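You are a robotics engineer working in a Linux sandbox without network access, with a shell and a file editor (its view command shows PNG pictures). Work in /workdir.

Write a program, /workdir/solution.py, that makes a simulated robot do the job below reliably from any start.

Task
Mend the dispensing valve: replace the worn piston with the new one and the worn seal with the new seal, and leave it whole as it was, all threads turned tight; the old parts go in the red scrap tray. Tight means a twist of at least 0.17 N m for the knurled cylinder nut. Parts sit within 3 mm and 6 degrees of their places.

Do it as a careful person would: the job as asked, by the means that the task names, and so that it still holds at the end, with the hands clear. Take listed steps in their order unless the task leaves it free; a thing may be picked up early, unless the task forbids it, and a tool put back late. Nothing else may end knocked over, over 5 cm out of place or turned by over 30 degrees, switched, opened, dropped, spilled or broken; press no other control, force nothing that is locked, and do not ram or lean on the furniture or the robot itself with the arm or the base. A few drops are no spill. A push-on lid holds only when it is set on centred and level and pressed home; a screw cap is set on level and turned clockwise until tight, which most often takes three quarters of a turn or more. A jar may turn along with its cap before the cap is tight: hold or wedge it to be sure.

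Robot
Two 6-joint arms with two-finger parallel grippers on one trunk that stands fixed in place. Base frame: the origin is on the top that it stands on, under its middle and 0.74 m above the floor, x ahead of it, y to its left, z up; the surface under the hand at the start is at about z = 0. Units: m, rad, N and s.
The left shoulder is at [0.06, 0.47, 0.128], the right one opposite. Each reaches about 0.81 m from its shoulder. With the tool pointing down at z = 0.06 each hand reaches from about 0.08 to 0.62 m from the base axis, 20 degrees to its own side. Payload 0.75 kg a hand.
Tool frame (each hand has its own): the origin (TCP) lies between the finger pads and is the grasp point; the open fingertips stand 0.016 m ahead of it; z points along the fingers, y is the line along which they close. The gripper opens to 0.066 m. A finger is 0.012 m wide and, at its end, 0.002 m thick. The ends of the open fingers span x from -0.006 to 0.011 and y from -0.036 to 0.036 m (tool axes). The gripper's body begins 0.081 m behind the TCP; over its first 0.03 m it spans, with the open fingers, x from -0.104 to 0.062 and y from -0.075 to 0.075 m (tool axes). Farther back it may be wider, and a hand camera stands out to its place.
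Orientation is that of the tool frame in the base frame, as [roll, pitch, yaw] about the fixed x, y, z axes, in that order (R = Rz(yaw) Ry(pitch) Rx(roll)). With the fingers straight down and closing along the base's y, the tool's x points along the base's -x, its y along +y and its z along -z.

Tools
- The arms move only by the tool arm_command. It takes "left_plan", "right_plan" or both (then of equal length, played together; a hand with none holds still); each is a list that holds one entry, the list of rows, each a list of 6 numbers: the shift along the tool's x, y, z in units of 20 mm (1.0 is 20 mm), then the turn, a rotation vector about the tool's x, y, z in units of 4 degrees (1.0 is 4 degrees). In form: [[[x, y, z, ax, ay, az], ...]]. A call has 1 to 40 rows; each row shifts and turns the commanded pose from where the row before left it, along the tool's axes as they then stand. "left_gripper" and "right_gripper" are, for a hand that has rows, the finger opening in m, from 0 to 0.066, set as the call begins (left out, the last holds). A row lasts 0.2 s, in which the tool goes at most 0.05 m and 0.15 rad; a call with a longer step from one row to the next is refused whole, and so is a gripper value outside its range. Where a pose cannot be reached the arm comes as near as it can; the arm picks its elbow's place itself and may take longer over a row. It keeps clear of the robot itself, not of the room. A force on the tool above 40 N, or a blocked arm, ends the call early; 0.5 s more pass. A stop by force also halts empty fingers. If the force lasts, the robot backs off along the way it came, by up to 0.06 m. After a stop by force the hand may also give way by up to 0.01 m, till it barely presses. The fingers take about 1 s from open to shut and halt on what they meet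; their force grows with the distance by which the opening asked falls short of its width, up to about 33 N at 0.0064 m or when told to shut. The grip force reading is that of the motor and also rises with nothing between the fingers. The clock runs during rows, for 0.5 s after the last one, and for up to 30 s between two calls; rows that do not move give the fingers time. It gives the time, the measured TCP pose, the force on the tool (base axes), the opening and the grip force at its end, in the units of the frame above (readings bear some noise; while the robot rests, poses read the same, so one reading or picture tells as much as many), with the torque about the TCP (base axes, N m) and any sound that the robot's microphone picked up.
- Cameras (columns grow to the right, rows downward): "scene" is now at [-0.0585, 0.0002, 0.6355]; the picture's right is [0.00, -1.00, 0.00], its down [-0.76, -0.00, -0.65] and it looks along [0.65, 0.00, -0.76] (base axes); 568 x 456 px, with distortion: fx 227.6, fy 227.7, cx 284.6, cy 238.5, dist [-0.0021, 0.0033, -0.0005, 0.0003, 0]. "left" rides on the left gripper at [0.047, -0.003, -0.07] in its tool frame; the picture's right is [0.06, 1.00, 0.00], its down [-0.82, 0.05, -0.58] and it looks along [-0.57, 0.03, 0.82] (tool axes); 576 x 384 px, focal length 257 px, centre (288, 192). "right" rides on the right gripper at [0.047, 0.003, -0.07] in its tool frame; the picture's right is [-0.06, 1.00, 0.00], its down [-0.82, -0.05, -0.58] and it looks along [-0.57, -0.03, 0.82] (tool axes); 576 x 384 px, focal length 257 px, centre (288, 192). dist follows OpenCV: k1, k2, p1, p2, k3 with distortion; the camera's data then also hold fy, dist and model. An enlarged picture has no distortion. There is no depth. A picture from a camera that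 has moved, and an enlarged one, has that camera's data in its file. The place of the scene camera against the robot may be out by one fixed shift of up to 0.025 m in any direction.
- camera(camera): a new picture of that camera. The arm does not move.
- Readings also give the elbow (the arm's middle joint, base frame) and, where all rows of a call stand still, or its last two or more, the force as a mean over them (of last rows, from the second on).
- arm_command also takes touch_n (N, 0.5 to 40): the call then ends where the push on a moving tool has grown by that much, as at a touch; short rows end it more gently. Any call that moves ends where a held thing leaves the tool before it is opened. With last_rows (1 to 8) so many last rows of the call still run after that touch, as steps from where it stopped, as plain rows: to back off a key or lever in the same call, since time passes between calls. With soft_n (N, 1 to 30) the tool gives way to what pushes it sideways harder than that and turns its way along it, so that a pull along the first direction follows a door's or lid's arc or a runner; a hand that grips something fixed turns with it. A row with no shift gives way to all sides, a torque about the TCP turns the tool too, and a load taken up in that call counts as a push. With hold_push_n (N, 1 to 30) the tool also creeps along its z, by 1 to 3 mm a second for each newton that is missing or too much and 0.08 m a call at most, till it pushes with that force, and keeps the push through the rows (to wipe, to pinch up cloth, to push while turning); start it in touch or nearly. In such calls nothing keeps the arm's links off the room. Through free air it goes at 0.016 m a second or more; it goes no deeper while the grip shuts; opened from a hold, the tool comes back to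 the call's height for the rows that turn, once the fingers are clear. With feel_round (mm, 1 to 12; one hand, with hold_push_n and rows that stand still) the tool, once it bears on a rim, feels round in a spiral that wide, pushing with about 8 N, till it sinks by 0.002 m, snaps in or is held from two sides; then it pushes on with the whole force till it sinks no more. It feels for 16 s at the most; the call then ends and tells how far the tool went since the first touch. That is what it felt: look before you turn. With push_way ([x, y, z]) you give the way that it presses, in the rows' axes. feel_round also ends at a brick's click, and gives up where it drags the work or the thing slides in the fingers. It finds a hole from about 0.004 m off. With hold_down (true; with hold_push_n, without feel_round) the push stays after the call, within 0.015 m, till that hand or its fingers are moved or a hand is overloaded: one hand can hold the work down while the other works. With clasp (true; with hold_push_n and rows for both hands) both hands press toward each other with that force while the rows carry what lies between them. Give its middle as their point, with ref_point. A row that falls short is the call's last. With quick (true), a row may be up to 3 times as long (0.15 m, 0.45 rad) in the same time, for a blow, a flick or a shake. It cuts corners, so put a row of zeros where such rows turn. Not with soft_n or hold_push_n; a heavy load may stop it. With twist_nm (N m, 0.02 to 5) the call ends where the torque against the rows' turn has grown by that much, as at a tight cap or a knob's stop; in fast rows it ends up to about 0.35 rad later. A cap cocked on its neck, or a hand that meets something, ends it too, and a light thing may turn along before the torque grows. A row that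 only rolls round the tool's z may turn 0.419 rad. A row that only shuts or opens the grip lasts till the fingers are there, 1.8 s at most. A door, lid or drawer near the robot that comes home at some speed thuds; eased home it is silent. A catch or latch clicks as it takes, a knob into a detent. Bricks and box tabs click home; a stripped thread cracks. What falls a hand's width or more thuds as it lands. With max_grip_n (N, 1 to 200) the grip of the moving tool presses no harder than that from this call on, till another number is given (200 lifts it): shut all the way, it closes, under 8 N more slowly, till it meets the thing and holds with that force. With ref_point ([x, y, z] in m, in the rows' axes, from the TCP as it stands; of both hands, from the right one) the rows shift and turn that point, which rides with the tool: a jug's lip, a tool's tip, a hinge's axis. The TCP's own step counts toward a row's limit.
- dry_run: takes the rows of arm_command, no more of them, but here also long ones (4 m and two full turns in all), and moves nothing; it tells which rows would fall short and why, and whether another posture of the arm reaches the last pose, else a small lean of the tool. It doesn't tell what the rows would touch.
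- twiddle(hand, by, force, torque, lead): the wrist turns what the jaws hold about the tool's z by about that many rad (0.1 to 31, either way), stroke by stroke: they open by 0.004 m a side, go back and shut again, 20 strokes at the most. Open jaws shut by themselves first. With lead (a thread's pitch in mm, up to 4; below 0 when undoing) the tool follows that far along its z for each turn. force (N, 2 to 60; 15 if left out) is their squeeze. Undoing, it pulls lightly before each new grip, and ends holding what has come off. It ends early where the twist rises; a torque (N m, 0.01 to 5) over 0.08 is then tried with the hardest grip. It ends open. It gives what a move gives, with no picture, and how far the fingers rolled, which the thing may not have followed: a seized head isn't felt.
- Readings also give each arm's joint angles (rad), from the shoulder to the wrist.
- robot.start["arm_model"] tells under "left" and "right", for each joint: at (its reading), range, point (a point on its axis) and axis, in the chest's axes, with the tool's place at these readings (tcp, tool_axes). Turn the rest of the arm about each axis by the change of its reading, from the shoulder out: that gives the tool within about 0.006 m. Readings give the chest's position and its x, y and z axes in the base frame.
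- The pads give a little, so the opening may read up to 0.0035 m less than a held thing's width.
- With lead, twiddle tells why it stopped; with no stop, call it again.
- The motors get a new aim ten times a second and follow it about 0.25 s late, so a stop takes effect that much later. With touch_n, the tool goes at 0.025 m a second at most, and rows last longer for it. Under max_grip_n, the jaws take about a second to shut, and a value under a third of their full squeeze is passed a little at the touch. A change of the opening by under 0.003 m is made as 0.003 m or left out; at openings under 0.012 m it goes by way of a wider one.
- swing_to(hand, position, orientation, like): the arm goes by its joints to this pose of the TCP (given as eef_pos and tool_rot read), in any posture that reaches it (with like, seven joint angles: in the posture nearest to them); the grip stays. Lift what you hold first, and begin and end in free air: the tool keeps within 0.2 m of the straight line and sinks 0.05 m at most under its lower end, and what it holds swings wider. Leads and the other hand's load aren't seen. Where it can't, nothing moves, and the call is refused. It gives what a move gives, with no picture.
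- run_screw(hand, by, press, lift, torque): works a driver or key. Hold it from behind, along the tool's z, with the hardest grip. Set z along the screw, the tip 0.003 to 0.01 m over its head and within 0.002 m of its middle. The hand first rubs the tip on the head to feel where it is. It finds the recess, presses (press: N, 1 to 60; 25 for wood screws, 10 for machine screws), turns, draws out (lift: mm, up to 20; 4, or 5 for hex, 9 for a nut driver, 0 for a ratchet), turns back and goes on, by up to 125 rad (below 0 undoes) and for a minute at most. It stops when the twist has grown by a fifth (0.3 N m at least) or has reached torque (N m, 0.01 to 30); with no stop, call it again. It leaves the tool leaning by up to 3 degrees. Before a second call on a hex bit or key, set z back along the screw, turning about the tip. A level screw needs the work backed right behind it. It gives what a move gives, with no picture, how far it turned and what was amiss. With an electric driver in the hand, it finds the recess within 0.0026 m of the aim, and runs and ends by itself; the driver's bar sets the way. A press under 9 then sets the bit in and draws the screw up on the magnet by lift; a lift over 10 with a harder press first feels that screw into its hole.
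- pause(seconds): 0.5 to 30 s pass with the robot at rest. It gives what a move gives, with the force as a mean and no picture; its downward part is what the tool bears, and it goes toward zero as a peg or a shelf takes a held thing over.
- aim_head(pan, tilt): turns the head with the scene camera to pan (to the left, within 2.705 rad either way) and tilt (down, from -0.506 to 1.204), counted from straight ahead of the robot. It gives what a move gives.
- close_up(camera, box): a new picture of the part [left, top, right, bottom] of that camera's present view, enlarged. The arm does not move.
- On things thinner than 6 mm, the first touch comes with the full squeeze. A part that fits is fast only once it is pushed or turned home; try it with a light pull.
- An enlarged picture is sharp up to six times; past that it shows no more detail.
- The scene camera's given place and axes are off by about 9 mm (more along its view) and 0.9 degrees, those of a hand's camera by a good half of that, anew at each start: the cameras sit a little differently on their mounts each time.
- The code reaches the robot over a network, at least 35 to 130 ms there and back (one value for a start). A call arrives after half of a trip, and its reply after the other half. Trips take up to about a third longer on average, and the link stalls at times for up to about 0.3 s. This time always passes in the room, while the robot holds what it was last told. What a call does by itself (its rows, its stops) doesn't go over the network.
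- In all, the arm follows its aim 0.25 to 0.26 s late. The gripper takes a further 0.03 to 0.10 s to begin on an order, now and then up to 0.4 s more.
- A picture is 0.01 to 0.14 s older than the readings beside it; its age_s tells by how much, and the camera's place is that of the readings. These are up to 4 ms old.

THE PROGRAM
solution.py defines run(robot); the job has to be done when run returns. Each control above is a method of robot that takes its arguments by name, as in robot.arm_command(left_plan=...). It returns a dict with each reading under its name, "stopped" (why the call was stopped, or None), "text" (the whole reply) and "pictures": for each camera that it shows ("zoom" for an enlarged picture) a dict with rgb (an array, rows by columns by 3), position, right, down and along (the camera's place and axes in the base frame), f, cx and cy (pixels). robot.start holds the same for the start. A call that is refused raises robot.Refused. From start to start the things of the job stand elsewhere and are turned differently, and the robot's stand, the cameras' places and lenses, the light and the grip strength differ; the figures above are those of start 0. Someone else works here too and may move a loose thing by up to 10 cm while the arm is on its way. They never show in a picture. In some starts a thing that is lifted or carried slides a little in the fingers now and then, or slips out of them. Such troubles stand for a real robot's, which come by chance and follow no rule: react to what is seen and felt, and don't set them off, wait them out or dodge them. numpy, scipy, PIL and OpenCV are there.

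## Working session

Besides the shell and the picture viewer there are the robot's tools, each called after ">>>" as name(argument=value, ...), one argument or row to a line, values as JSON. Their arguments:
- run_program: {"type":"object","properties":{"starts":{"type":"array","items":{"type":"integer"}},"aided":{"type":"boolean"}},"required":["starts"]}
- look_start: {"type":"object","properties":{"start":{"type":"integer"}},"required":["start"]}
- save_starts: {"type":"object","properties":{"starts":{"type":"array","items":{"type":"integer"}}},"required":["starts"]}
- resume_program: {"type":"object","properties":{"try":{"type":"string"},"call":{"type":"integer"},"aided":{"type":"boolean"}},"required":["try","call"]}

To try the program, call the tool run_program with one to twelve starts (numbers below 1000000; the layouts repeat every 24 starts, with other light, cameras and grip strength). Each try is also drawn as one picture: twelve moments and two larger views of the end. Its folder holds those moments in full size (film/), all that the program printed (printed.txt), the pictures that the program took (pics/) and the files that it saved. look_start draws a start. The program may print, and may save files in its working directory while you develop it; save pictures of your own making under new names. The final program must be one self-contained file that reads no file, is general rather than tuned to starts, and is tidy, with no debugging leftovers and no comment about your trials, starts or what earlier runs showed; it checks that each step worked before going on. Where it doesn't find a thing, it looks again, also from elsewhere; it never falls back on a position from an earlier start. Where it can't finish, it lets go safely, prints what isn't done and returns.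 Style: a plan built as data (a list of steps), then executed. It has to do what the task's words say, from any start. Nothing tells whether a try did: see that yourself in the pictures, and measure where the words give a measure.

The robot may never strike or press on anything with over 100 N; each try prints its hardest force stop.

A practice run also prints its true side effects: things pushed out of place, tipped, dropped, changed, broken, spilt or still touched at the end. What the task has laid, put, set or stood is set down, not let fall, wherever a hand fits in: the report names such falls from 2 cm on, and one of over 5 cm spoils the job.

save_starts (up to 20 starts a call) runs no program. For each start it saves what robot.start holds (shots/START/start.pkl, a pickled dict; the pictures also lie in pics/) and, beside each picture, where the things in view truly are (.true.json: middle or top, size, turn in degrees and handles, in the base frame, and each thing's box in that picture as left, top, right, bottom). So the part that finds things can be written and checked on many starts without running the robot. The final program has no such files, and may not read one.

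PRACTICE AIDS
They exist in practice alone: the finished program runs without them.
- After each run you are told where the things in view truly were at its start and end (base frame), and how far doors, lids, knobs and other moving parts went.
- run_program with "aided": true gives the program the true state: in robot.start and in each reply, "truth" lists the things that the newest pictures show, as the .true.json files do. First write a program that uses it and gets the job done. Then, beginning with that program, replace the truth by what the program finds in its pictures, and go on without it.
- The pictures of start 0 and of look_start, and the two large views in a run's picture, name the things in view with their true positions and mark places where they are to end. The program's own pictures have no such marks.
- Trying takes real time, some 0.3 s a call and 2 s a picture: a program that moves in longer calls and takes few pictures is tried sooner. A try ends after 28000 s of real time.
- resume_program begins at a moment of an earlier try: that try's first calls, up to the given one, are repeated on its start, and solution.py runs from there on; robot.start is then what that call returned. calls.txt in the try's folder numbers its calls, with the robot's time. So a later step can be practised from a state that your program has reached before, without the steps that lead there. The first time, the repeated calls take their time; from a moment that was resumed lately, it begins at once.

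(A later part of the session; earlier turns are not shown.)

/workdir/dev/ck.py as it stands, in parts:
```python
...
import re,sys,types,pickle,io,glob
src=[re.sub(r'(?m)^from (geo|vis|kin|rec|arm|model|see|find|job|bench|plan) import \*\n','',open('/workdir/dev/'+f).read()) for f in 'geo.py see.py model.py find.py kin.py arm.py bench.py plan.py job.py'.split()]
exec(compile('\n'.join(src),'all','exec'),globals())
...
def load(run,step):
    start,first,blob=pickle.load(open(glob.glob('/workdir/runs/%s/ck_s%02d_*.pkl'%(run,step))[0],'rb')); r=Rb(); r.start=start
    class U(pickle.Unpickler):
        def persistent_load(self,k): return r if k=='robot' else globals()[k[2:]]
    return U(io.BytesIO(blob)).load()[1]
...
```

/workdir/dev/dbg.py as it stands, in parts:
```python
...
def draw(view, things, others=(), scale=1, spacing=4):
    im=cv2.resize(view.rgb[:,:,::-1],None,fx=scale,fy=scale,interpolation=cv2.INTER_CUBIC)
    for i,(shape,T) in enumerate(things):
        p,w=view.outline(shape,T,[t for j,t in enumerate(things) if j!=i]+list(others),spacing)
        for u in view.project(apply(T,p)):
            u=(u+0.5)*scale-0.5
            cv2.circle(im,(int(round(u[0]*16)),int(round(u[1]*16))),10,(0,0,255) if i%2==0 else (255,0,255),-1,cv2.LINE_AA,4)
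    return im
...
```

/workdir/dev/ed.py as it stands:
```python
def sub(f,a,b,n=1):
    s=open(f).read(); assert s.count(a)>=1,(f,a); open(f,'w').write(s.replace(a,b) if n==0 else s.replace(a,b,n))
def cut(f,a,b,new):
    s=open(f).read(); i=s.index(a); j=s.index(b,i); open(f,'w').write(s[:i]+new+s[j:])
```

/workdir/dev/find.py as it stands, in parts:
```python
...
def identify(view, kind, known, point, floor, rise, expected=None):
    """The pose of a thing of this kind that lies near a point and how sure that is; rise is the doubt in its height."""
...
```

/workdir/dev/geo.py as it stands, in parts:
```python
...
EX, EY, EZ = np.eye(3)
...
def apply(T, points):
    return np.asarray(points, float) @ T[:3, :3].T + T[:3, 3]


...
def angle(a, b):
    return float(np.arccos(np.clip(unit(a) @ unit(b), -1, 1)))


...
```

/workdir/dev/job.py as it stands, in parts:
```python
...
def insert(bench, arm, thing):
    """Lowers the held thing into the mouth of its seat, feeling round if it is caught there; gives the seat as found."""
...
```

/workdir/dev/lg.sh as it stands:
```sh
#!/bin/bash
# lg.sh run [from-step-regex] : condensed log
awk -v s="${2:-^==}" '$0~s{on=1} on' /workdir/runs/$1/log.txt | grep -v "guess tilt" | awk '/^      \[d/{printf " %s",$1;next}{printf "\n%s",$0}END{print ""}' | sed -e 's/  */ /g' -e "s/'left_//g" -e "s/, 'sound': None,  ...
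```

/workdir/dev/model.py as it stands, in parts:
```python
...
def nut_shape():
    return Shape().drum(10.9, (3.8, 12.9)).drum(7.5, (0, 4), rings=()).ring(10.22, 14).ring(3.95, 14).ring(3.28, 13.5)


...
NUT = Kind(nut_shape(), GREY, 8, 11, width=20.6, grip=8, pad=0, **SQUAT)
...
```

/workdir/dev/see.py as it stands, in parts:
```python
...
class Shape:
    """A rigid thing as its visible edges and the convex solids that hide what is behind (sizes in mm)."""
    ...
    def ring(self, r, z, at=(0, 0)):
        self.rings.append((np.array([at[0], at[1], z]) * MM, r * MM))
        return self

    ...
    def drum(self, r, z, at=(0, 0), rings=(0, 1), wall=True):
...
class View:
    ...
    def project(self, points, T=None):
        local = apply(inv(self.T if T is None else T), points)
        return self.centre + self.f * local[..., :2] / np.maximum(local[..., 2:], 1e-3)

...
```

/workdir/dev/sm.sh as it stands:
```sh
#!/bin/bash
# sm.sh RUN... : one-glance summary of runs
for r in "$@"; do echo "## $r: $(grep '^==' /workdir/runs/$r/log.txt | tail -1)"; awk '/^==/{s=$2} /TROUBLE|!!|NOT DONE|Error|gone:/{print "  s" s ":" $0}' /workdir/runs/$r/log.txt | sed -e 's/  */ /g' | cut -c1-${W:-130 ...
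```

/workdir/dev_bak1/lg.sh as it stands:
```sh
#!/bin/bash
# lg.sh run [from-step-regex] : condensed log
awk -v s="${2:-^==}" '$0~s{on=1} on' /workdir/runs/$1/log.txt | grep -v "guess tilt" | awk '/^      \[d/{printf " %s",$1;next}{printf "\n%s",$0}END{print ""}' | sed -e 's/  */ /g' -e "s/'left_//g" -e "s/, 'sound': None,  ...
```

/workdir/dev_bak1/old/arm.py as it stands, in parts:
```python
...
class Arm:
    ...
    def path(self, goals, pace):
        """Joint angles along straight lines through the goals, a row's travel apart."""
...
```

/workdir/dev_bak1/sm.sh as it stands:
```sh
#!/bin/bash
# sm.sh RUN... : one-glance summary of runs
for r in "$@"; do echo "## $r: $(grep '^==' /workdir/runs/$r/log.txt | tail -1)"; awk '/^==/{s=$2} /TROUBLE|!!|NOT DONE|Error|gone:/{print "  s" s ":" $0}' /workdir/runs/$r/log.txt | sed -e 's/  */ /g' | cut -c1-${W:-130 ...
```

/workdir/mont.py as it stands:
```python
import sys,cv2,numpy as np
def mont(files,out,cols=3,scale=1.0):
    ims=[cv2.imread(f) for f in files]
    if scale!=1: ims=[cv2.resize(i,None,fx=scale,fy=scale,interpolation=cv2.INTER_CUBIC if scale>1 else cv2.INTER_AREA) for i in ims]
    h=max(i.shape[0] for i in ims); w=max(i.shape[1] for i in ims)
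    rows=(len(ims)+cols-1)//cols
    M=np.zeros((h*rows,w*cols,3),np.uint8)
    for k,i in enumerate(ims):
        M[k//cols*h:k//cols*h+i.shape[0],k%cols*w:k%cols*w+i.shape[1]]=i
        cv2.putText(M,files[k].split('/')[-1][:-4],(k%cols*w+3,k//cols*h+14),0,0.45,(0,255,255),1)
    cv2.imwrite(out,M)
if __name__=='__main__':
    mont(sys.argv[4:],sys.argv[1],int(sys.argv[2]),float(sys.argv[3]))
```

```bash
cd /workdir/dev; ./sm.sh 032_start73 032_start76 032_start82; W=150 ./lg.sh 032_start82 '^== 10' | head -70
```

```text
## 032_start73: == 16 take the hands clear call 600 t 1048
 s10: !! clock: 524.8 | left_eef_pos: [0.2994, 0.0494, 0.1013] | left_tool_rot: [-3.105, 0.023, 1.554] | left_ft_force: [2.5, -4.7
 s10: TROUBLE the left arm was stopped: stopped in row 13 (left hand): the force on the tool passed its limit at 40 N (the reading
## 032_start76: == 15 screw the left nut tight call 542 t 950
 s10: !! clock: 561.7 | left_eef_pos: [0.2989, 0.0471, 0.1044] | left_tool_rot: [-3.101, 0.033, 1.597] | left_ft_force: [-0.7, 0.5
 s10: TROUBLE the left arm was stopped: stopped in row 13 (left hand): the force on the tool passed its limit at 40 N (the reading
 s14: !! out of step [ 0.65 6.04 -20.41 0.43 10.79 0.66] [ -0.88 -24.9 -7.88 -4.56 3.76 2.92]
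 s15: TROUBLE the left nut is not on its stud | call 573
 s15: TROUBLE the left nut is not where it was | call 592
 s15: TROUBLE the right hand does not settle | call 663
 s15: !! clock: 1227.9 | left_eef_pos: [0.2906, 0.4702, 0.3302] | left_tool_rot: [-3.142, 0.028, -3.14] | left_ft_force: [0.3, -0.
 s15: TROUBLE the right arm was stopped: stopped in row 5 (right hand): the force on the tool passed its limit at 51 N (the readin
 s15: gone: left nut
 s15: TROUBLE the left nut is not where it was | call 722
## 032_start82: == 16 take the hands clear call 652 t 1072
 s10: !! clock: 501.8 | left_eef_pos: [0.2974, 0.0424, 0.102] | left_tool_rot: [3.119, 0.028, 1.571] | left_ft_force: [1.0, -1.4, 
 s10: TROUBLE the left arm was stopped: stopped in row 13 (left hand): the force on the tool passed its limit at 40 N (the reading
 s10: !! clock: 519.6 | left_eef_pos: [0.298, 0.0422, 0.1019] | left_tool_rot: [3.121, 0.028, 1.571] | left_ft_force: [2.5, -4.3, 
 s10: TROUBLE the left arm was stopped: stopped in row 13 (left hand): the force on the tool passed its limit at 40 N (the reading
 s11: TROUBLE the new piston is not where it was | call 326

== 10 fit the new seal call 261 t 443 [d101]
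 tray amiss 0 of 16605
 travel t 450 miss [ 1.35 1.18 -6.4 8.65 3.2 -1.46] q [ 0.91 0.8 0.84 -0. 1.47 -0.66]
 sight new seal sure 1.20 [0. 0.21 0.63] [d102]
 move t 452 miss [ 0.06 0.05 -2.54 -0.32 0.67 -0.06] w 0.0354 F [5.5, -6.0, 2.1]
 measure new seal share 0.94 n 263 [-0.03 -0.13 -0.13 1.38 -0.68 0. ] [d103]
 move t 454 miss [-0.63 0.82 -1.19 2.85 2.83 0.26] w 0.0354 F [-2.3, 4.1, -3.0]
 move t 456 miss [ 0.15 -0.06 0.48 -1.3 -0.4 0.36] w 0.0354 F [-3.3, 3.1, -1.6]
 move t 460 miss [-0.37 0.91 -4.35 10.17 5.8 -0.45] w 0.0207 F [0.4, -0.1, -3.7]
 measure new seal share 0.90 n 184 [ -0.3 -0.63 -0.8 32.48 -22.92 -0.26] [d104]
 travel t 464 miss [-2.47 -0.13 3.53 0.83 0.65 -0.17] q [ 1.05 0.43 1.15 0.03 1.52 -0.52]
 move t 467 miss [ 1.1 -1.68 -0.58 -3.36 -0.41 0.29] w 0.0207 F [3.0, -6.6, 1.9]
 look share 0.81 n 146 [-0.06 0.03 0.14 -0.98 -1.45 0.05] [d105]
 measure new seal share 0.93 n 190 [ 0.1 0.38 0.58 -31.84 23.99 -0.13] [d106]
 move t 469 miss [ 1.63 0.47 2.16 -0.88 -1.89 -0.52] w 0.0207 F [-4.8, 7.7, -2.4]
 move t 471 miss [-0.07 0.55 -0.53 0.84 -0.42 -0.87] w 0.0207 F [0.5, -1.3, 0.6]
 trimmed in 2 [ 0.06 -0.33]
 sunk to [-0.29 -0.13 6.91] entry 10.0 tilt [ 4.99 -7.76]
 move t 479 miss [-0.03 0.07 4.41 -3.9 -2.3 -0.97] w 0.0207 F [5.0, -10.3, 3.0]
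 pushed with 0 [-0.1 -0.11 6.32] [-0.13 -0.06]
 move t 482 miss [ 0.16 -0.23 1.71 -7.17 -4.73 -2.07] w 0.0207 F [-1.5, 3.2, 10.2]
 pushed with 7 [ 0.16 -0.5 4.02] [ 0.11 -0.42]
 move t 485 miss [ 0.26 -0.43 3.61 -5.36 -4.35 -2.28] w 0.0207 F [-0.5, 1.0, 13.0]
 pushed with 7 [ 0.24 -0.65 3.62] [ 0.19 -0.59]
 move t 489 miss [-0.08 0.11 -0.28 -3.85 -0.59 3.02] w 0.0207 F [-0.5, 0.9, 13.9]
 pushed with 14 [-0.21 -0.07 -0.67] [-0.22 -0.02]
 move t 493 miss [ 0.86 -1.37 -3.93 0.42 -1.06 -0.05] w 0.0347 F [7.0, -11.2, 0.8]
 look share 0.88 n 233 [ 0.01 -0.22 -0.07 0.49 0.97 -0.75] [d107]
 measure new seal share 0.98 n 121 [-0.21 0.28 -0.37 3.68 -1.4 0. ] [d108]
 move t 496 miss [-0.07 -0.25 2.6 -0.61 -2.69 -1.36] w 0.0117 F [3.4, -5.1, 2.0]
 look share 0.87 n 180 [ 0.05 0.09 -0.01 0.58 0.97 -0.8 ] [d109]
 move t 499 miss [-0.21 0.51 0.11 0.46 1.79 0.6 ] w 0.0117 F [2.2, -4.8, 2.0]
 !! clock: 501.8 | left_eef_pos: [0.2974, 0.0424, 0.102] | left_tool_rot: [3.119, 0.028, 1.571] | left_ft_force: [1.0, -1.4, 0.5] | left_mean force: [
 TROUBLE the left arm was stopped: stopped in row 13 (left hand): the force on the tool passed its limit at 40 N (the readings are from after the stop
 move t 507 miss [ 0.69 -0.27 -8.11 14.96 7.89 1.14] w 0.0337 F [4.3, -6.3, -0.5]
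 travel t 511 miss [-1.18 1.66 0.51 1.59 2.68 1.29] q [ 1.06 0.45 1.24 -0. 1.42 -0.51]
 look share 0.93 n 258 [-0.12 -0.22 -0.02 -0.86 -0.27 0.59] [d110]
 measure new seal share 0.96 n 122 [-0.23 0.34 -0.29 -1.43 -6.3 -0. ] [d111]
 move t 515 miss [ 0.26 0.19 0.84 -0.49 -1.43 -3.74] w 0.0117 F [-1.4, 3.5, -1.2]
 look share 0.85 n 158 [ 0.06 0.11 0.11 2.11 -0.67 -0.56] [d112]
 move t 516 miss [-0.49 -0.18 0.54 -0.53 0.38 0.72] w 0.0117 F [-2.6, 6.1, -1.4]
 !! clock: 519.6 | left_eef_pos: [0.298, 0.0422, 0.1019] | left_tool_rot: [3.121, 0.028, 1.571] | left_ft_force: [2.5, -4.3, 3.6] | left_mean force: [
 TROUBLE the left arm was stopped: stopped in row 13 (left hand): the force on the tool passed its limit at 40 N (the readings are from after the stop
 move t 525 miss [-0.44 0.68 -7.33 13.11 6.05 -0.1 ] w 0.0338 F [-1.3, 1.8, -3.7]
 travel t 528 miss [ 0.15 0.13 -1.01 1.62 0.67 0.71] q [ 1.06 0.45 1.24 -0. 1.42 -0.51]
 look share 0.93 n 238 [ 0.05 -0.04 -0.25 0.65 -0.19 0.39] [d113]
 measure new seal share 0.93 n 123 [-0.25 0.37 0.27 3.35 -4.55 0. ] [d114]
 move t 532 miss [ 0.04 -0.75 -0.07 -0.26 1.03 0.38] w 0.0117 F [2.7, -5.5, 2.7]
 look share 0.86 n 163 [-0.13 0.13 0.09 0.34 0.65 -0.67] [d115]
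 move t 534 miss [ 0.94 -0.26 1.14 -0.48 -2.83 -0.09] w 0.0117 F [4.4, -8.7, 1.1]
 move t 537 miss [ 0.11 -0.19 -0.37 -4.3 -2.98 -2.22] w 0.0117 F [7.6, -13.4, 31.9]
 pressed to [ 0.23 -0.35 -0.38] {'clock': 537.4, ft_force': [7.6, -13.4, 31.9], ft_torque': [0.27, 0.11, 0.0], gripper_force': 0.0}
 move t 540 miss [-0.28 0.46 -0.19 -0.71 0.21 -0.3 ] w 0.0117 F [0.9, -2.3, -1.8]
 look share 0.95 n 234 [-0.02 -0.12 0.25 -1.14 -0.01 0.34] [d116]
 measure new seal share 0.95 n 102 [-0.21 0.37 -0.14 2.27 -3.59 -0. ] [d117]
== 11 fit the new piston call 320 t 542 [d118]
 tray amiss 0 of 17091
 travel t 573 miss [-1.55 0.67 -0.88 -0.71 6.76 2.94] q [ 1.32 0.81 0.94 -0.49 1.14 1.21]
 sight new piston sure 0.43 [-16.03 4.25 -57.78] [d119]
 seek new piston [ 22.07 -151. 25. ] sure 0.80 [d120]
 TROUBLE the new piston is not where it was | call 326
 move t 579 miss [ 0.08 -1. -2.4 -0.1 -0.47 -2.34] w 0.0568 F [3.4, -14.6, 0.4] [d121]
 tray amiss 0 of 0
 travel t 584 miss [ 0.09 0.16 0.76 4.71 -1.8 -2.93] q [ 1.19 0.75 0.87 -0.05 1.23 0.15]
 sight new piston sure 1.15 [ 0.2 -0.29 -0.76] [d122]
 move t 588 miss [ 0.7 0.18 -2.18 1.49 1.19 0.85] w 0.0467 F [2.0, -6.0, 0.7]
 measure new piston share 0.87 n 515 [-0.32 0.01 0.35 -1.67 -1.36 -0.01] [d123]
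 move t 590 miss [-0.38 1.97 -8.39 9.28 3.53 -0.01] w 0.0467 F [7.5, -19.1, 0.3]
 move t 592 miss [ 0.25 1.17 1.17 2.21 -3. -0.04] w 0.0467 F [3.3, -7.4, -0.6]
```

```bash
cd /workdir/dev; W=150 ./lg.sh 032_start76 '^== 15' | cut -c1-150 | head -90
```

```text
== 15 screw the left nut tight call 542 t 950 [d149]
 tray amiss 0 of 16686
 travel t 959 miss [-0.27 0.42 -3.67 8.35 3.05 -4.38] q [ 1.13 0.11 2. 0.06 1.04 -0.17]
 sight left nut sure 1.06 [-0.72 -0.17 -0.79] [d150]
 move t 962 miss [-0.92 -0.4 1.11 -0.09 3.7 0.58] w 0.0348 F [0.6, 0.2, 0.9]
 measure left nut share 0.86 n 328 [-0.56 -0.06 -0. -5.26 1.75 0.03] [d151]
 move t 964 miss [ 1.25 -0.91 3.06 -6.49 -5.78 2.61] w 0.0348 F [1.8, -4.1, 0.4]
 move t 966 miss [ 0.39 0.26 -1.29 1.89 0.33 1.13] w 0.0348 F [-0.4, -0.1, -1.0]
 move t 970 miss [ 0.03 0.21 -2.48 3.97 1.23 5.59] w 0.0204 F [3.2, -4.4, -3.0]
 measure left nut share 0.94 n 241 [ 0.03 -0.07 1.06 -2.55 2.29 0.02] [d152]
 travel t 975 miss [ 2.9 0.76 -2.53 4.58 1.05 2.92] q [ 1. 0.35 1.31 0.05 1.49 -0.04]
 move t 977 miss [-2.5 -0.65 -1.97 5.12 5.24 2.15] w 0.0204 F [2.6, -3.5, -2.0]
 look share 0.74 n 246 [ -0.18 1.49 0.08 -10.26 -1.6 -1.19] [d153]
 measure left nut share 0.94 n 240 [ 0.05 0.25 0.62 8.94 -19.1 0.02] [d154]
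 move t 979 miss [-2.25 0.87 0.94 2.62 -1.36 2.34] w 0.0204 F [-2.5, 3.3, -1.6]
 move t 981 miss [-0.71 0.05 0.6 1.04 2.02 -7.68] w 0.0204 F [-4.7, 6.6, -3.7]
 trimmed in 8 [-0.34 -0.23]
 sunk to [ 0.3 -1.02 9.39] entry 11.0 tilt [ 4.46 -7.78]
 run down: height 8.9 twist 0.075
 measure left nut share 0.45 n 254 NONE 0.08 [d155]
 TROUBLE the left nut is not on its stud | call 573
 move t 1005 miss [ 0.02 -0.02 -2.1 0.4 1.39 -0.48] w 0.0405 F [-3.7, 4.5, -2.1]
 travel t 1013 miss [-0.25 0.65 -1.83 1.35 -2.52 1.89] q [ 1. 0.35 1.19 0.05 1.61 -0.04]
 look share 0.60 n 320 [-0.51 -0.36 0.68 -0.29 -1.13 -0.73] [d156]
 measure left nut share 0.45 n 327 NONE 0.06 [d157]
 seek left nut [-27.5 51. 8. ] sure 0.40 [d158]
 seek left nut [-27.5 52.83 8. ] sure 0.45 [d159]
 seek left nut [27.5 51. 8. ] sure 0.25 [d160]
 seek left nut [-31.17 -22.33 8. ] sure 0.40 [d161]
 seek left nut [ 34.83 -29.33 132. ] sure 0.24 [d162]
 seek left nut [-34.83 29.33 132. ] sure 0.45 [d163]
 seek left nut [-34.83 12.83 132. ] sure 0.43 [d164]
 seek left nut [-27.5 52.5 8. ] sure 0.42 [d165]
 seek left nut [-27.5 50.67 8. ] sure 0.46 [d166]
 seek left nut [27.5 50.67 8. ] sure 0.27 [d167]
 seek left nut [ 188.83 -193.17 8. ] sure 0.48 [d168]
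 seek left nut [-31.17 -24.5 8. ] sure 0.43 [d169]
 TROUBLE the left nut is not where it was | call 592 [d170]
 tray amiss 0 of 16686
 travel t 1035 miss [ 4.5 -0.57 -10.63 -12.9 11.25 -5.4 ] q [ 0.88 0.53 1.48 -0.59 1.01 -1.79]
 sight left nut sure 0.70 [-0.23 -1.94 -0.36] [d171]
 move t 1038 miss [ -4.4 3.82 -4.37 -14.17 9.18 12.5 ] w 0.0338 F [-3.7, 4.2, 15.8]
 measure left nut share 0.77 n 175 [ 0.28 1.66 -2.36 -1.01 -11.33 29.54] [d172]
 move t 1040 miss [ 4.88 -6.13 -1.53 5.99 -3.69 -12.99] w 0.0347 F [-1.7, -1.3, 2.1]
 move t 1043 miss [ 2.59 -3.32 -2.43 -2.83 -3.09 -8.49] w 0.0347 F [-4.7, -5.3, 4.0]
 move t 1045 miss [-1.27 3.19 -1.07 1.36 2.34 5.3 ] w 0.0347 F [-0.3, -1.2, 1.1]
 move t 1047 miss [-0.48 -0.05 -2.56 -2.77 2.95 3.04] w 0.0347 F [2.3, 4.9, 3.7]
 move t 1051 miss [ -2.84 -2.45 -12.42 -15.98 20.09 0.02] w 0.0204 F [3.4, 3.7, -1.5]
 measure left nut share 0.79 n 184 [-0.04 -2.19 3.23 0.07 -0.53 10.91] [d173]
 travel t 1063 miss [ -3.09 -2.85 -11.47 -17.45 5.07 4.16] q [1.17 0.32 1.85 0.61 0.78 1.76]
 measure left nut share 0.77 n 188 [ -4.65 -1.98 0.67 0.85 0.12 -30.64] [d174]
 move t 1066 miss [ 6.37 0.7 1.66 5.47 -2.72 -8.65] w 0.0204 F [-0.6, -1.8, -2.3]
 move t 1070 miss [ 4.67 -1.26 1.71 5.02 -3.45 -3. ] w 0.0343 F [2.0, 2.4, -2.1]
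 sight left nut sure 0.71 [ 5.33 4.2 -0.66] [d175] [d176]
 tray amiss 0 of 16686
 travel t 1093 miss [ 2.58 4.78 -9.41 29.88 -2.23 4.02] q [ 1.42 0.22 1.97 -0.36 0.5 0.71]
 sight left nut sure 0.94 [-1.37 -0.33 4.14] [d177]
 move t 1096 miss [ 0.41 -0.56 -0.96 -1.62 1.26 -3.12] w 0.0343 F [-1.3, 2.0, 1.6]
 measure left nut share 0.89 n 329 [-0.46 0.27 -0.17 -2.36 -1.3 9.33] [d178]
 move t 1098 miss [ 1.43 -0.45 -0.13 -0.09 -4.4 1.35] w 0.0343 F [1.8, -3.1, -2.6]
 move t 1100 miss [ 0.46 -0.71 0.79 -3.33 -4. 3.37] w 0.0343 F [1.4, -3.6, -0.2]
 move t 1104 miss [-1.67 2.42 -2.75 6.69 0.4 -1.05] w 0.0207 F [-0.4, 3.4, -5.6]
 measure left nut share 0.97 n 243 [-0.33 0.4 -1.57 20.96 12.38 16.41] [d179]
 travel t 1108 miss [-1.65 -0.32 -0.47 -5.27 17.86 -7.43] q [ 1.38 0.57 1.4 -0.02 1.67 -0.18]
 measure left nut share 0.90 n 243 [ -0.07 -0.64 -0.36 -14.01 -1.26 1.05] [d180]
 move t 1112 miss [ 0.96 -1.1 3.42 -3.94 -5.11 -0.2 ] w 0.0206 F [2.4, -12.4, 10.5]
 move t 1116 miss [-0.32 0.62 -1.35 5.07 1.48 4.66] w 0.0347 F [0.6, -2.0, 0.8]
 sight left nut sure 1.00 [ 0.54 -3.17 7.31] [d181] [d182]
 tray amiss 0 of 0
 travel t 1133 miss [ 0.28 -1.2 -13.62 -25.9 7.47 4.96] q [1.3 0.45 1.63 0.43 0.68 2.26]
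 sight left nut sure 1.07 [ 0.62 -0.39 -0.96] [d183]
 move t 1136 miss [ 0.39 3.56 2.31 6.18 -1.03 3.89] w 0.0343 F [-2.3, -7.7, -0.1]
 measure left nut share 1.00 n 92 [ 0.38 -1.47 1.4 -0.76 0.37 0. ] [d184]
 move t 1138 miss [ 2.88 1.94 -0.75 8. -6.44 -3.34] w 0.0343 F [0.5, 3.0, -1.9]
 move t 1140 miss [-1.25 -0.71 -2.06 -3.84 -2.34 6.45] w 0.0343 F [0.9, 2.6, -2.8]
 move t 1142 miss [ 3.62 -0.24 1.59 5.04 1.67 -7.66] w 0.0343 F [1.2, 4.6, -2.5]
 move t 1144 miss [-0.56 -0.42 -1.13 -7.61 1.94 -1.83] w 0.0343 F [-1.9, -6.5, -0.7]
 move t 1148 miss [ 0.28 -1.01 -1.84 0.35 -2.61 -1.87] w 0.0207 F [1.1, 4.3, -1.6]
 measure left nut share 1.00 n 65 [-0.34 1.3 1.58 -3.01 1.4 -0. ] [d185]
 travel t 1160 miss [-0.25 -0.99 -2.72 -4.87 -5.76 3.79] q [ 1.07 0.32 1.97 1.09 0.77 -1.89]
 measure left nut share 0.97 n 67 [ 1.71 -2.13 0.68 -1.08 0.24 2.74] [d186]
 move t 1164 miss [ 0.03 3.09 5.05 11.13 -4.07 -5.43] w 0.0207 F [0.5, -0.7, 1.7]
 move t 1168 miss [ 1.05 1.18 5.28 13.09 -8.29 -4.28] w 0.0348 F [3.1, 3.3, -2.3]
 sight left nut sure 0.90 [ 1.86 15.08 -1.76] [d187] [d188]
 tray amiss 0 of 16686
 travel t 1189 miss [-1.42 -1.15 -0.26 -5.87 3.93 -2.14] q [1.11 0.29 1.86 0.62 0.8 1.74]
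 sight left nut sure 0.75 [ -0.62 1.6 -13.64] [d189]
 move t 1192 miss [ 2.94 1.46 8.1 12.07 -2.56 -3.3 ] w 0.0352 F [-1.9, -15.1, 10.0]
 measure left nut share 0.71 n 188 [ 1.49 -2.54 3.34 -2.23 -1.43 17.82] [d190]
```

```bash
cd /workdir/dev; for r in ../runs/03[12]*; do echo -n "${r:8}: "; awk '/^== 1[45]/{on=1;printf " | "} on&&/sunk to/{gsub(/[\[\]]/," ");printf "S(%s,%s,%s) ",$3,$4,$5} on&&/run down/{printf "%s/%s ",$4,$6}' $r/log.txt; echo; done; cd ../runs/032_start76; python3 ../../mont.py ../../pics/a.png 5 0.55 d153*.jpg d154*.jpg d155*.jpg d171*.jpg d175*.jpg d177*.jpg d180*.jpg d181*.jpg d183*.jpg d184*.jpg d186*.jpg d187*.jpg d189*.jpg d190*.jpg d191*.jpg
```

```text
031_start48:  | 
031_start51:  | S(0.93,-0.65,5.87) 5.5/0.036 4.6/0.034 3.7/0.022 2.8/0.037 1.9/-0.005  | S(0.75,0.57,6.31) 5.9/0.057 5.0/0.066 4.0/0.069 3.0/0.024 2.1/0.084 
031_start53:  | S(-0.2,1.02,8.69) S(0.24,-0.35,8.51) S(2.16,-1.46,11.34) S(0.02,-0.02,8.73) S(-0.1,1.43,8.81) S(-0.2,-1.13,10.94)  | 
031_start54: 
031_start59:  | S(0.72,-0.2,7.5) S(0.27,0.07,6.44) 6.0/0.012 4.9/0.024 3.9/0.042 2.9/0.017 2.0/0.037  | S(0.24,0.61,6.65) 6.2/0.018 5.2/0.047 4.2/0.033 3.3/0.033 2.4/0.047 1.5/0.079 
031_start68:  | S(1.18,-0.45,7.05) 6.6/0.015 5.6/0.023 4.4/0.041 3.3/0.053 2.4/0.061 1.4/0.029  | S(1.17,1.01,6.82) 6.4/0.043 5.2/0.068 4.0/0.029 3.1/0.038 2.1/0.049 1.2/0.044 
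032_start73:  | S(0.15,-0.18,6.85) 6.4/0.026 5.8/0.049 4.8/0.005 3.9/0.052 3.0/0.028 2.1/0.036  | S(0.86,-0.37,6.83) 6.4/0.019 5.9/-0.002 5.2/0.053 4.4/0.030 3.5/0.048 2.6/0.009 
032_start76:  | S(-0.48,0.5,7.11) 6.7/0.036 5.7/0.024 4.5/0.031 3.7/0.041 2.8/0.076 1.8/0.017  | S(0.3,-1.02,9.39) 8.9/0.075 
032_start79:  | S(1.24,-1.12,7.42) 7.0/0.013 5.9/0.030 4.9/0.024 3.9/0.004 2.9/0.015 2.0/-0.012  | S(0.86,0.18,7.03) 6.6/0.063 5.5/0.035 4.6/0.042 3.6/0.043 2.7/0.046 1.8/0.038 
032_start82:  | S(0.01,-0.05,6.86) 6.4/0.017 5.3/0.018 4.4/-0.011 3.5/-0.024 2.4/-0.038 1.6/-0.005  | S(-0.45,0.67,6.32) 5.9/0.095 5.0/0.056 4.1/0.069 3.1/0.053 2.1/0.091 
```

View /workdir/pics/a.png

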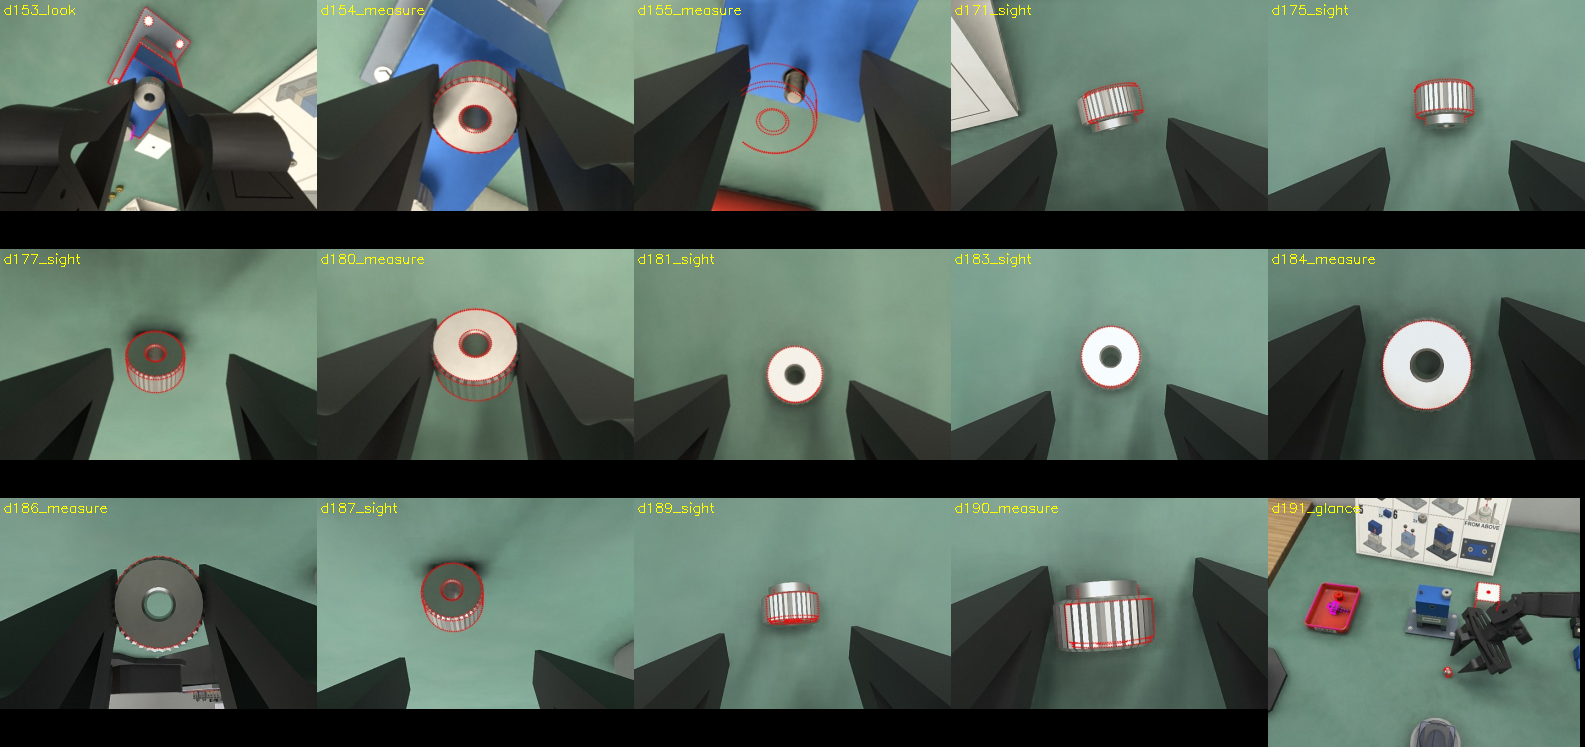

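```bash
cd /workdir/dev; sed -n 1,175p see.py | sed -n '/^class Shape/,/^class Coil/p'; cd ../runs/032_start76; python3 - <<'E'
import pickle,cv2,numpy as np
A=pickle.load(open('views.pkl','rb')); ims=[]
for n in (175,190,184,186,187,180):
    im=cv2.imdecode(A[n-1]['rgb'],1)[:,:,::-1]; h,w=im.shape[:2]; r=130 if n in(190,184,186,180) else 80
    cy,cx={175:(190,320),190:(200,280),184:(210,290),186:(190,290),187:(180,250),180:(190,290)}[n]
    ims.append(cv2.resize(im[cy-r:cy+r,cx-r:cx+r],(400,400),interpolation=cv2.INTER_CUBIC))
cv2.imwrite('/workdir/pics/a.png',np.vstack([np.hstack(ims[:3]),np.hstack(ims[3:])]))
E
```

```text
class Shape:
    """A rigid thing as its visible edges and the convex solids that hide what is behind (sizes in mm)."""

    def __init__(self):
        self.lines, self.rings, self.walls, self.solids, self.corners = [], [], [], [], []

    def line(self, a, b):
        self.lines.append((np.array(a) * MM, np.array(b) * MM))
        return self

    def ring(self, r, z, at=(0, 0)):
        self.rings.append((np.array([at[0], at[1], z]) * MM, r * MM))
        return self

    def solid(self, corners, grow=-0.15):
        planes = np.unique(ConvexHull(np.array(corners) * MM).equations.round(7), axis=0)
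        self.solids.append(planes - [0, 0, 0, grow * MM])
        self.corners.append(np.array(corners) * MM)
        return self

    def box(self, x, y, z, edges="xyz", levels=(0, 1)):
        self.solid([(a, b, c) for a in x for b in y for c in z])
        for i in (0, 1):
            for j in (0, 1):
                if "x" in edges and j in levels:
                    self.line((x[0], y[i], z[j]), (x[1], y[i], z[j]))
                if "y" in edges and j in levels:
                    self.line((x[i], y[0], z[j]), (x[i], y[1], z[j]))
                if "z" in edges:
                    self.line((x[i], y[j], z[0]), (x[i], y[j], z[1]))
        return self

    def drum(self, r, z, at=(0, 0), rings=(0, 1), wall=True):
        turn = np.linspace(0, 2 * np.pi, 20, endpoint=False)
        self.solid([(at[0] + r * np.cos(t), at[1] + r * np.sin(t), h) for t in turn for h in z], -0.05)
        for i in rings:
            self.ring(r, z[i], at)
        if wall:
            self.walls.append((np.array(at) * MM, r * MM, z[0] * MM, z[1] * MM))
        return self

    @cached_property
    def middle(self):
        return np.mean([end for ends in self.lines for end in ends] + [centre for centre, _ in self.rings], axis=0)

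    @cached_property
    def skin(self):
        """Points all over the surface, about 4 mm apart."""
        points = []
        for corners in self.corners:
            for a, b, c in corners[ConvexHull(corners).simplices]:
                n = int(np.linalg.norm([b - a, c - a], axis=1).max() / 0.003) + 1
                u, v = np.array(np.triu_indices(n + 1)) / n
                points.append(a + np.outer(u, b - a) + np.outer(1 - v, c - a))
        points = np.vstack(points)
        return points[np.unique(np.floor(points / 0.004), axis=0, return_index=True)[1]]

    def bottom(self, T):
        """The height of the lowest point at a pose."""
        return apply(T, np.vstack(self.corners))[:, 2].min()

    def distance(self, points):
        """How far the nearest of the points is from the solids, at the least; below 0 inside."""
        return min((points @ planes[:, :3].T + planes[:, 3]).max(1).min(initial=1) for planes in self.solids)

    def samples(self, eye, spacing):
        """Points along the edges as seen from eye, with the edges' directions."""
        lines, points, ways = list(self.lines), [], []
        for at, r, z0, z1 in self.walls:
            way = eye[:2] - at
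            for side in (-1, 1) if np.linalg.norm(way) > 1.5 * r else ():
                t = np.arctan2(way[1], way[0]) + side * np.arccos(r / np.linalg.norm(way))
                foot = at + r * np.array([np.cos(t), np.sin(t)])
                lines.append((np.r_[foot, z0], np.r_[foot, z1]))
        for a, b in lines:
            n = max(2, int(np.linalg.norm(b - a) / spacing))
            points.append(a + np.outer((np.arange(n) + 0.5) / n, b - a))
            ways.append(np.tile(unit(b - a), (n, 1)))
        for centre, r in self.rings:
            t = np.linspace(0, 2 * np.pi, max(12, int(2 * np.pi * r / spacing)), endpoint=False)
            points.append(centre + r * np.c_[np.cos(t), np.sin(t), 0 * t])
            ways.append(np.c_[-np.sin(t), np.cos(t), 0 * t])
        return np.vstack(points), np.vstack(ways)

    def hides(self, eye, points):
        hidden = np.zeros(len(points), bool)
        for planes in self.solids:
            outside = planes[:, :3] @ eye + planes[:, 3]
            rate = (points - eye) @ planes[:, :3].T
            t = -outside / np.where(np.abs(rate) < 1e-12, 1e-12, rate)
            enter = np.where(rate < 0, t, 0).max(1)
            leave = np.where(rate >= 0, t, 1).min(1)
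            hidden |= np.minimum(leave, 1) > np.maximum(enter, 0)
        return hidden


class Coil(Shape):
```

View /workdir/pics/a.png

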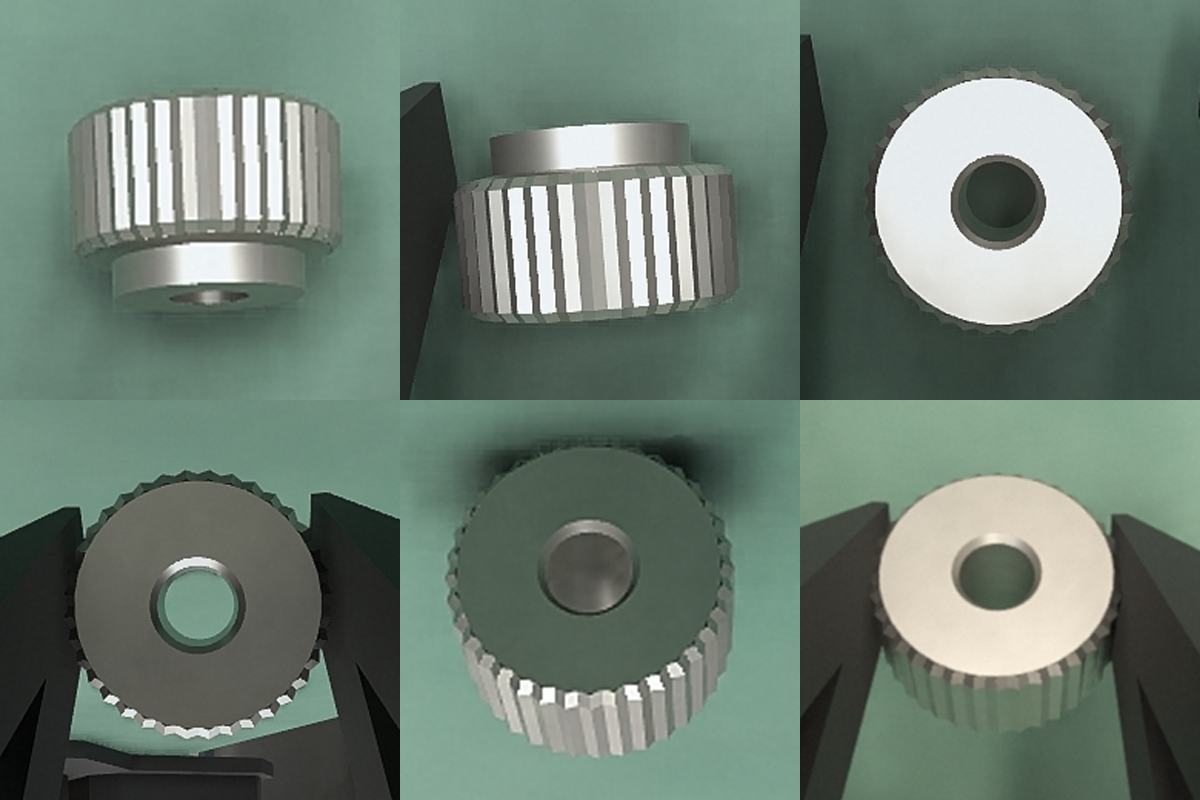

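```bash
cd /workdir/dev; cat dims.py | head -20; cat > /tmp/e.py <<'E'
import sys; sys.path.insert(0,'/workdir/dev')
from ed import *
sub('model.py','''    return Shape().drum(10.9, (3.8, 12.9)).drum(7.5, (0, 4), rings=()).ring(10.22, 14).ring(3.95, 14).ring(3.28, 13.5)''',
'''    shape = Shape().drum(10.9, (3.8, 12.9)).ring(10.22, 14).ring(3.95, 14).ring(3.28, 13.5)
    return shape.drum(7.95, (0, 3), rings=(0,)).ring(3.28, 0)''')
E
python3 /tmp/e.py; cat > /tmp/q.py <<'E'
import builtins,sys; sys.path.insert(0,'/workdir/dev')
builtins.log=lambda *a:0; builtins.keep=lambda *a,**k:0
from dims import *
from bench import *
import pickle
from dbg import draw
np.set_printoptions(precision=1,suppress=True)
A=load('032_start76'); R=pickle.load(open('../runs/032_start76/views.pkl','rb')); ims=[]
for n in (150,168,171,175,177,181,183,187,189):
    v=A[n-1]; T0=R[n-1]['poses'][0]; known=[(eval(k),T) for k,T in R[n-1]['others'] if 'fingers' in k]
    sure,T=identify(v,NUT,known,apply(T0,NUT.anchor),0.0,0.003)
    print(n,'%.2f'%sure,'tilt %.0f (was %.0f)'%(np.degrees(angle(T[:3,2],EZ)),np.degrees(angle(T0[:3,2],EZ))),apply(T,NUT.anchor)*1000,apply(T0,NUT.anchor)*1000)
    im=draw(v,[(NUT.shape,T)],known); u=v.project(apply(T,NUT.anchor)).astype(int); ims.append(cv2.resize(cv2.getRectSubPix(im,(180,180),(int(u[0]),int(u[1]))),(300,300)))
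cv2.imwrite('../pics/a.png',np.vstack([np.hstack(ims[:5]),np.hstack(ims[5:]+[ims[0]*0])]))
E
python3 /tmp/q.py
```

```text
"""dev: fit dimensions (and per-view camera poses) to saved views."""
from model import *
import pickle
np.set_printoptions(precision=2,suppress=True,linewidth=200)
def load(run):
    out=[]
    for d in pickle.load(open(f'/workdir/runs/{run}/views.pkl','rb')):
        T=d['T']; v=View(dict(rgb=d['rgb'] if d['rgb'].ndim==3 else cv2.imdecode(d['rgb'],1),f=d['f'],cx=d['centre'][0]+.5,cy=d['centre'][1]+.5,right=T[:3,0],down=T[:3,1],along=T[:3,2],position=T[:3,3])); v.info=d; v.mat=d.get('mat'); out.append(v)
    return out
def draw(view, things, others=(), scale=1, spacing=4):
    im=cv2.resize(view.rgb[:,:,::-1],None,fx=scale,fy=scale,interpolation=cv2.INTER_CUBIC)
    for i,(shape,T) in enumerate(things):
        p,w=view.outline(shape,T,[t for j,t in enumerate(things) if j!=i]+list(others),spacing)
        for u in view.project(apply(T,p)):
            u=(u+0.5)*scale-0.5
            cv2.circle(im,(int(round(u[0]*16)),int(round(u[1]*16))),12,[(0,0,255),(255,0,255),(255,255,0)][i%3],-1,cv2.LINE_AA,4)
    return im
def adjust(views,make,P,reaches=(1.5,1,0.7,0.5,0.35,0.3),cams=(0.001,0.005),sig=2.0,screens=lambda v:()):
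    """make(P)-> list of (shape,T)."""
    names=list(P); P0=dict(P); P=dict(P); n=len(names); T0=[v.T for v in views]Traceback (most recent call last):
  File "/tmp/q.py", line 6, in <module>
    from dbg import draw
  File "/workdir/dev/dbg.py", line 2, in <module>
    np.set_printoptions(precision=2,suppress=True,linewidth=220)
    ^^
NameError: name 'np' is not defined
```

View /workdir/pics/a.png

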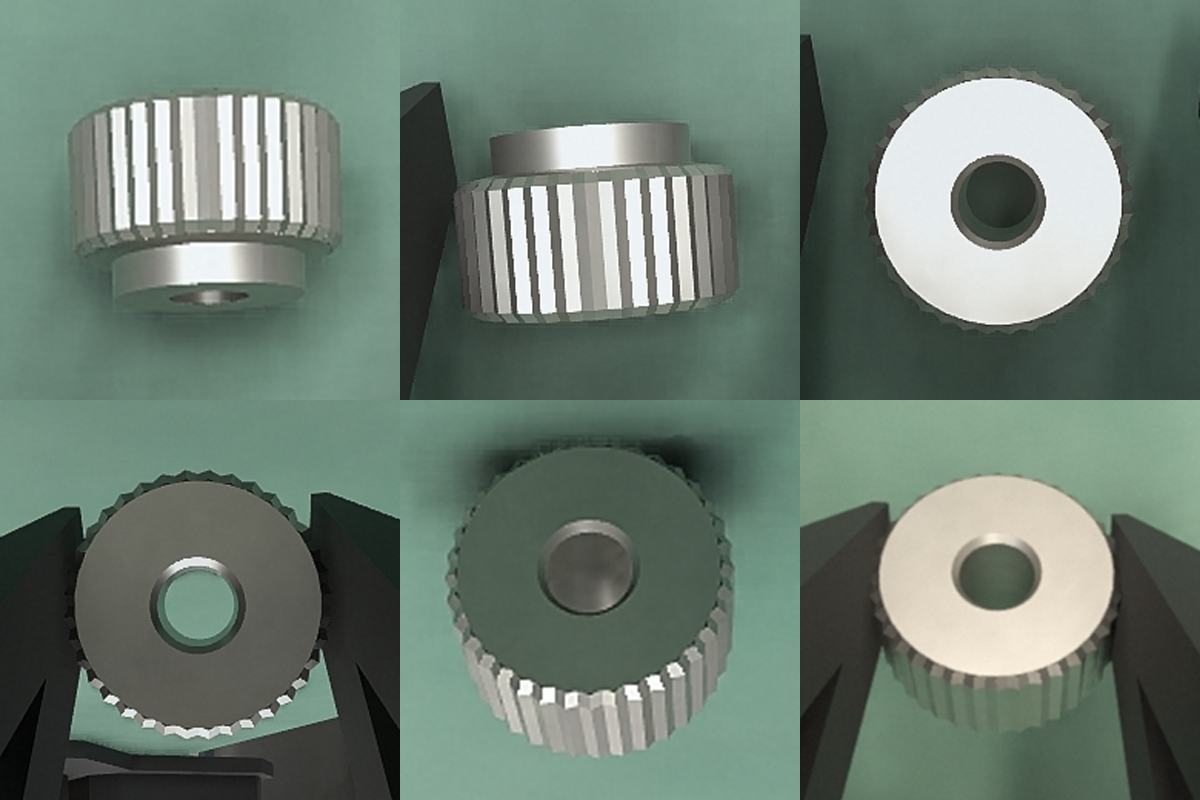

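```bash
cd /workdir/dev; sed -i '/from dbg import draw/d' /tmp/q.py; python3 /tmp/q.py
```

```text
150 0.83 tilt 0 (was 0) [-99.2  98.1   8.4] [-99.2  98.1   8.5]
168 0.72 tilt 90 (was 90) [ 178.6 -181.3   17.1] [ 182.8 -187.1   11.3]
171 0.66 tilt 91 (was 90) [ 184.1 -185.8    9.4] [ 182.8 -187.9   11. ]
175 0.64 tilt 90 (was 90) [-128.5  -54.8    9. ] [-128.3  -55.1   10.2]
177 0.86 tilt 90 (was 90) [-129.4  -55.5   14.2] [-129.6  -55.3   14.4]
181 0.58 tilt 180 (was 180) [-158.5   31.7    3. ] [-158.5   31.7    3.1]
183 0.53 tilt 180 (was 180) [-157.8   31.3    2.2] [-157.8   31.3    2.1]
187 0.90 tilt 90 (was 90) [-130.5  -55.4   12. ] [-130.5  -55.5   12.1]
189 0.61 tilt 91 (was 91) [-131.8  -54.8    2.8] [-131.1  -53.9   -1.6]
```

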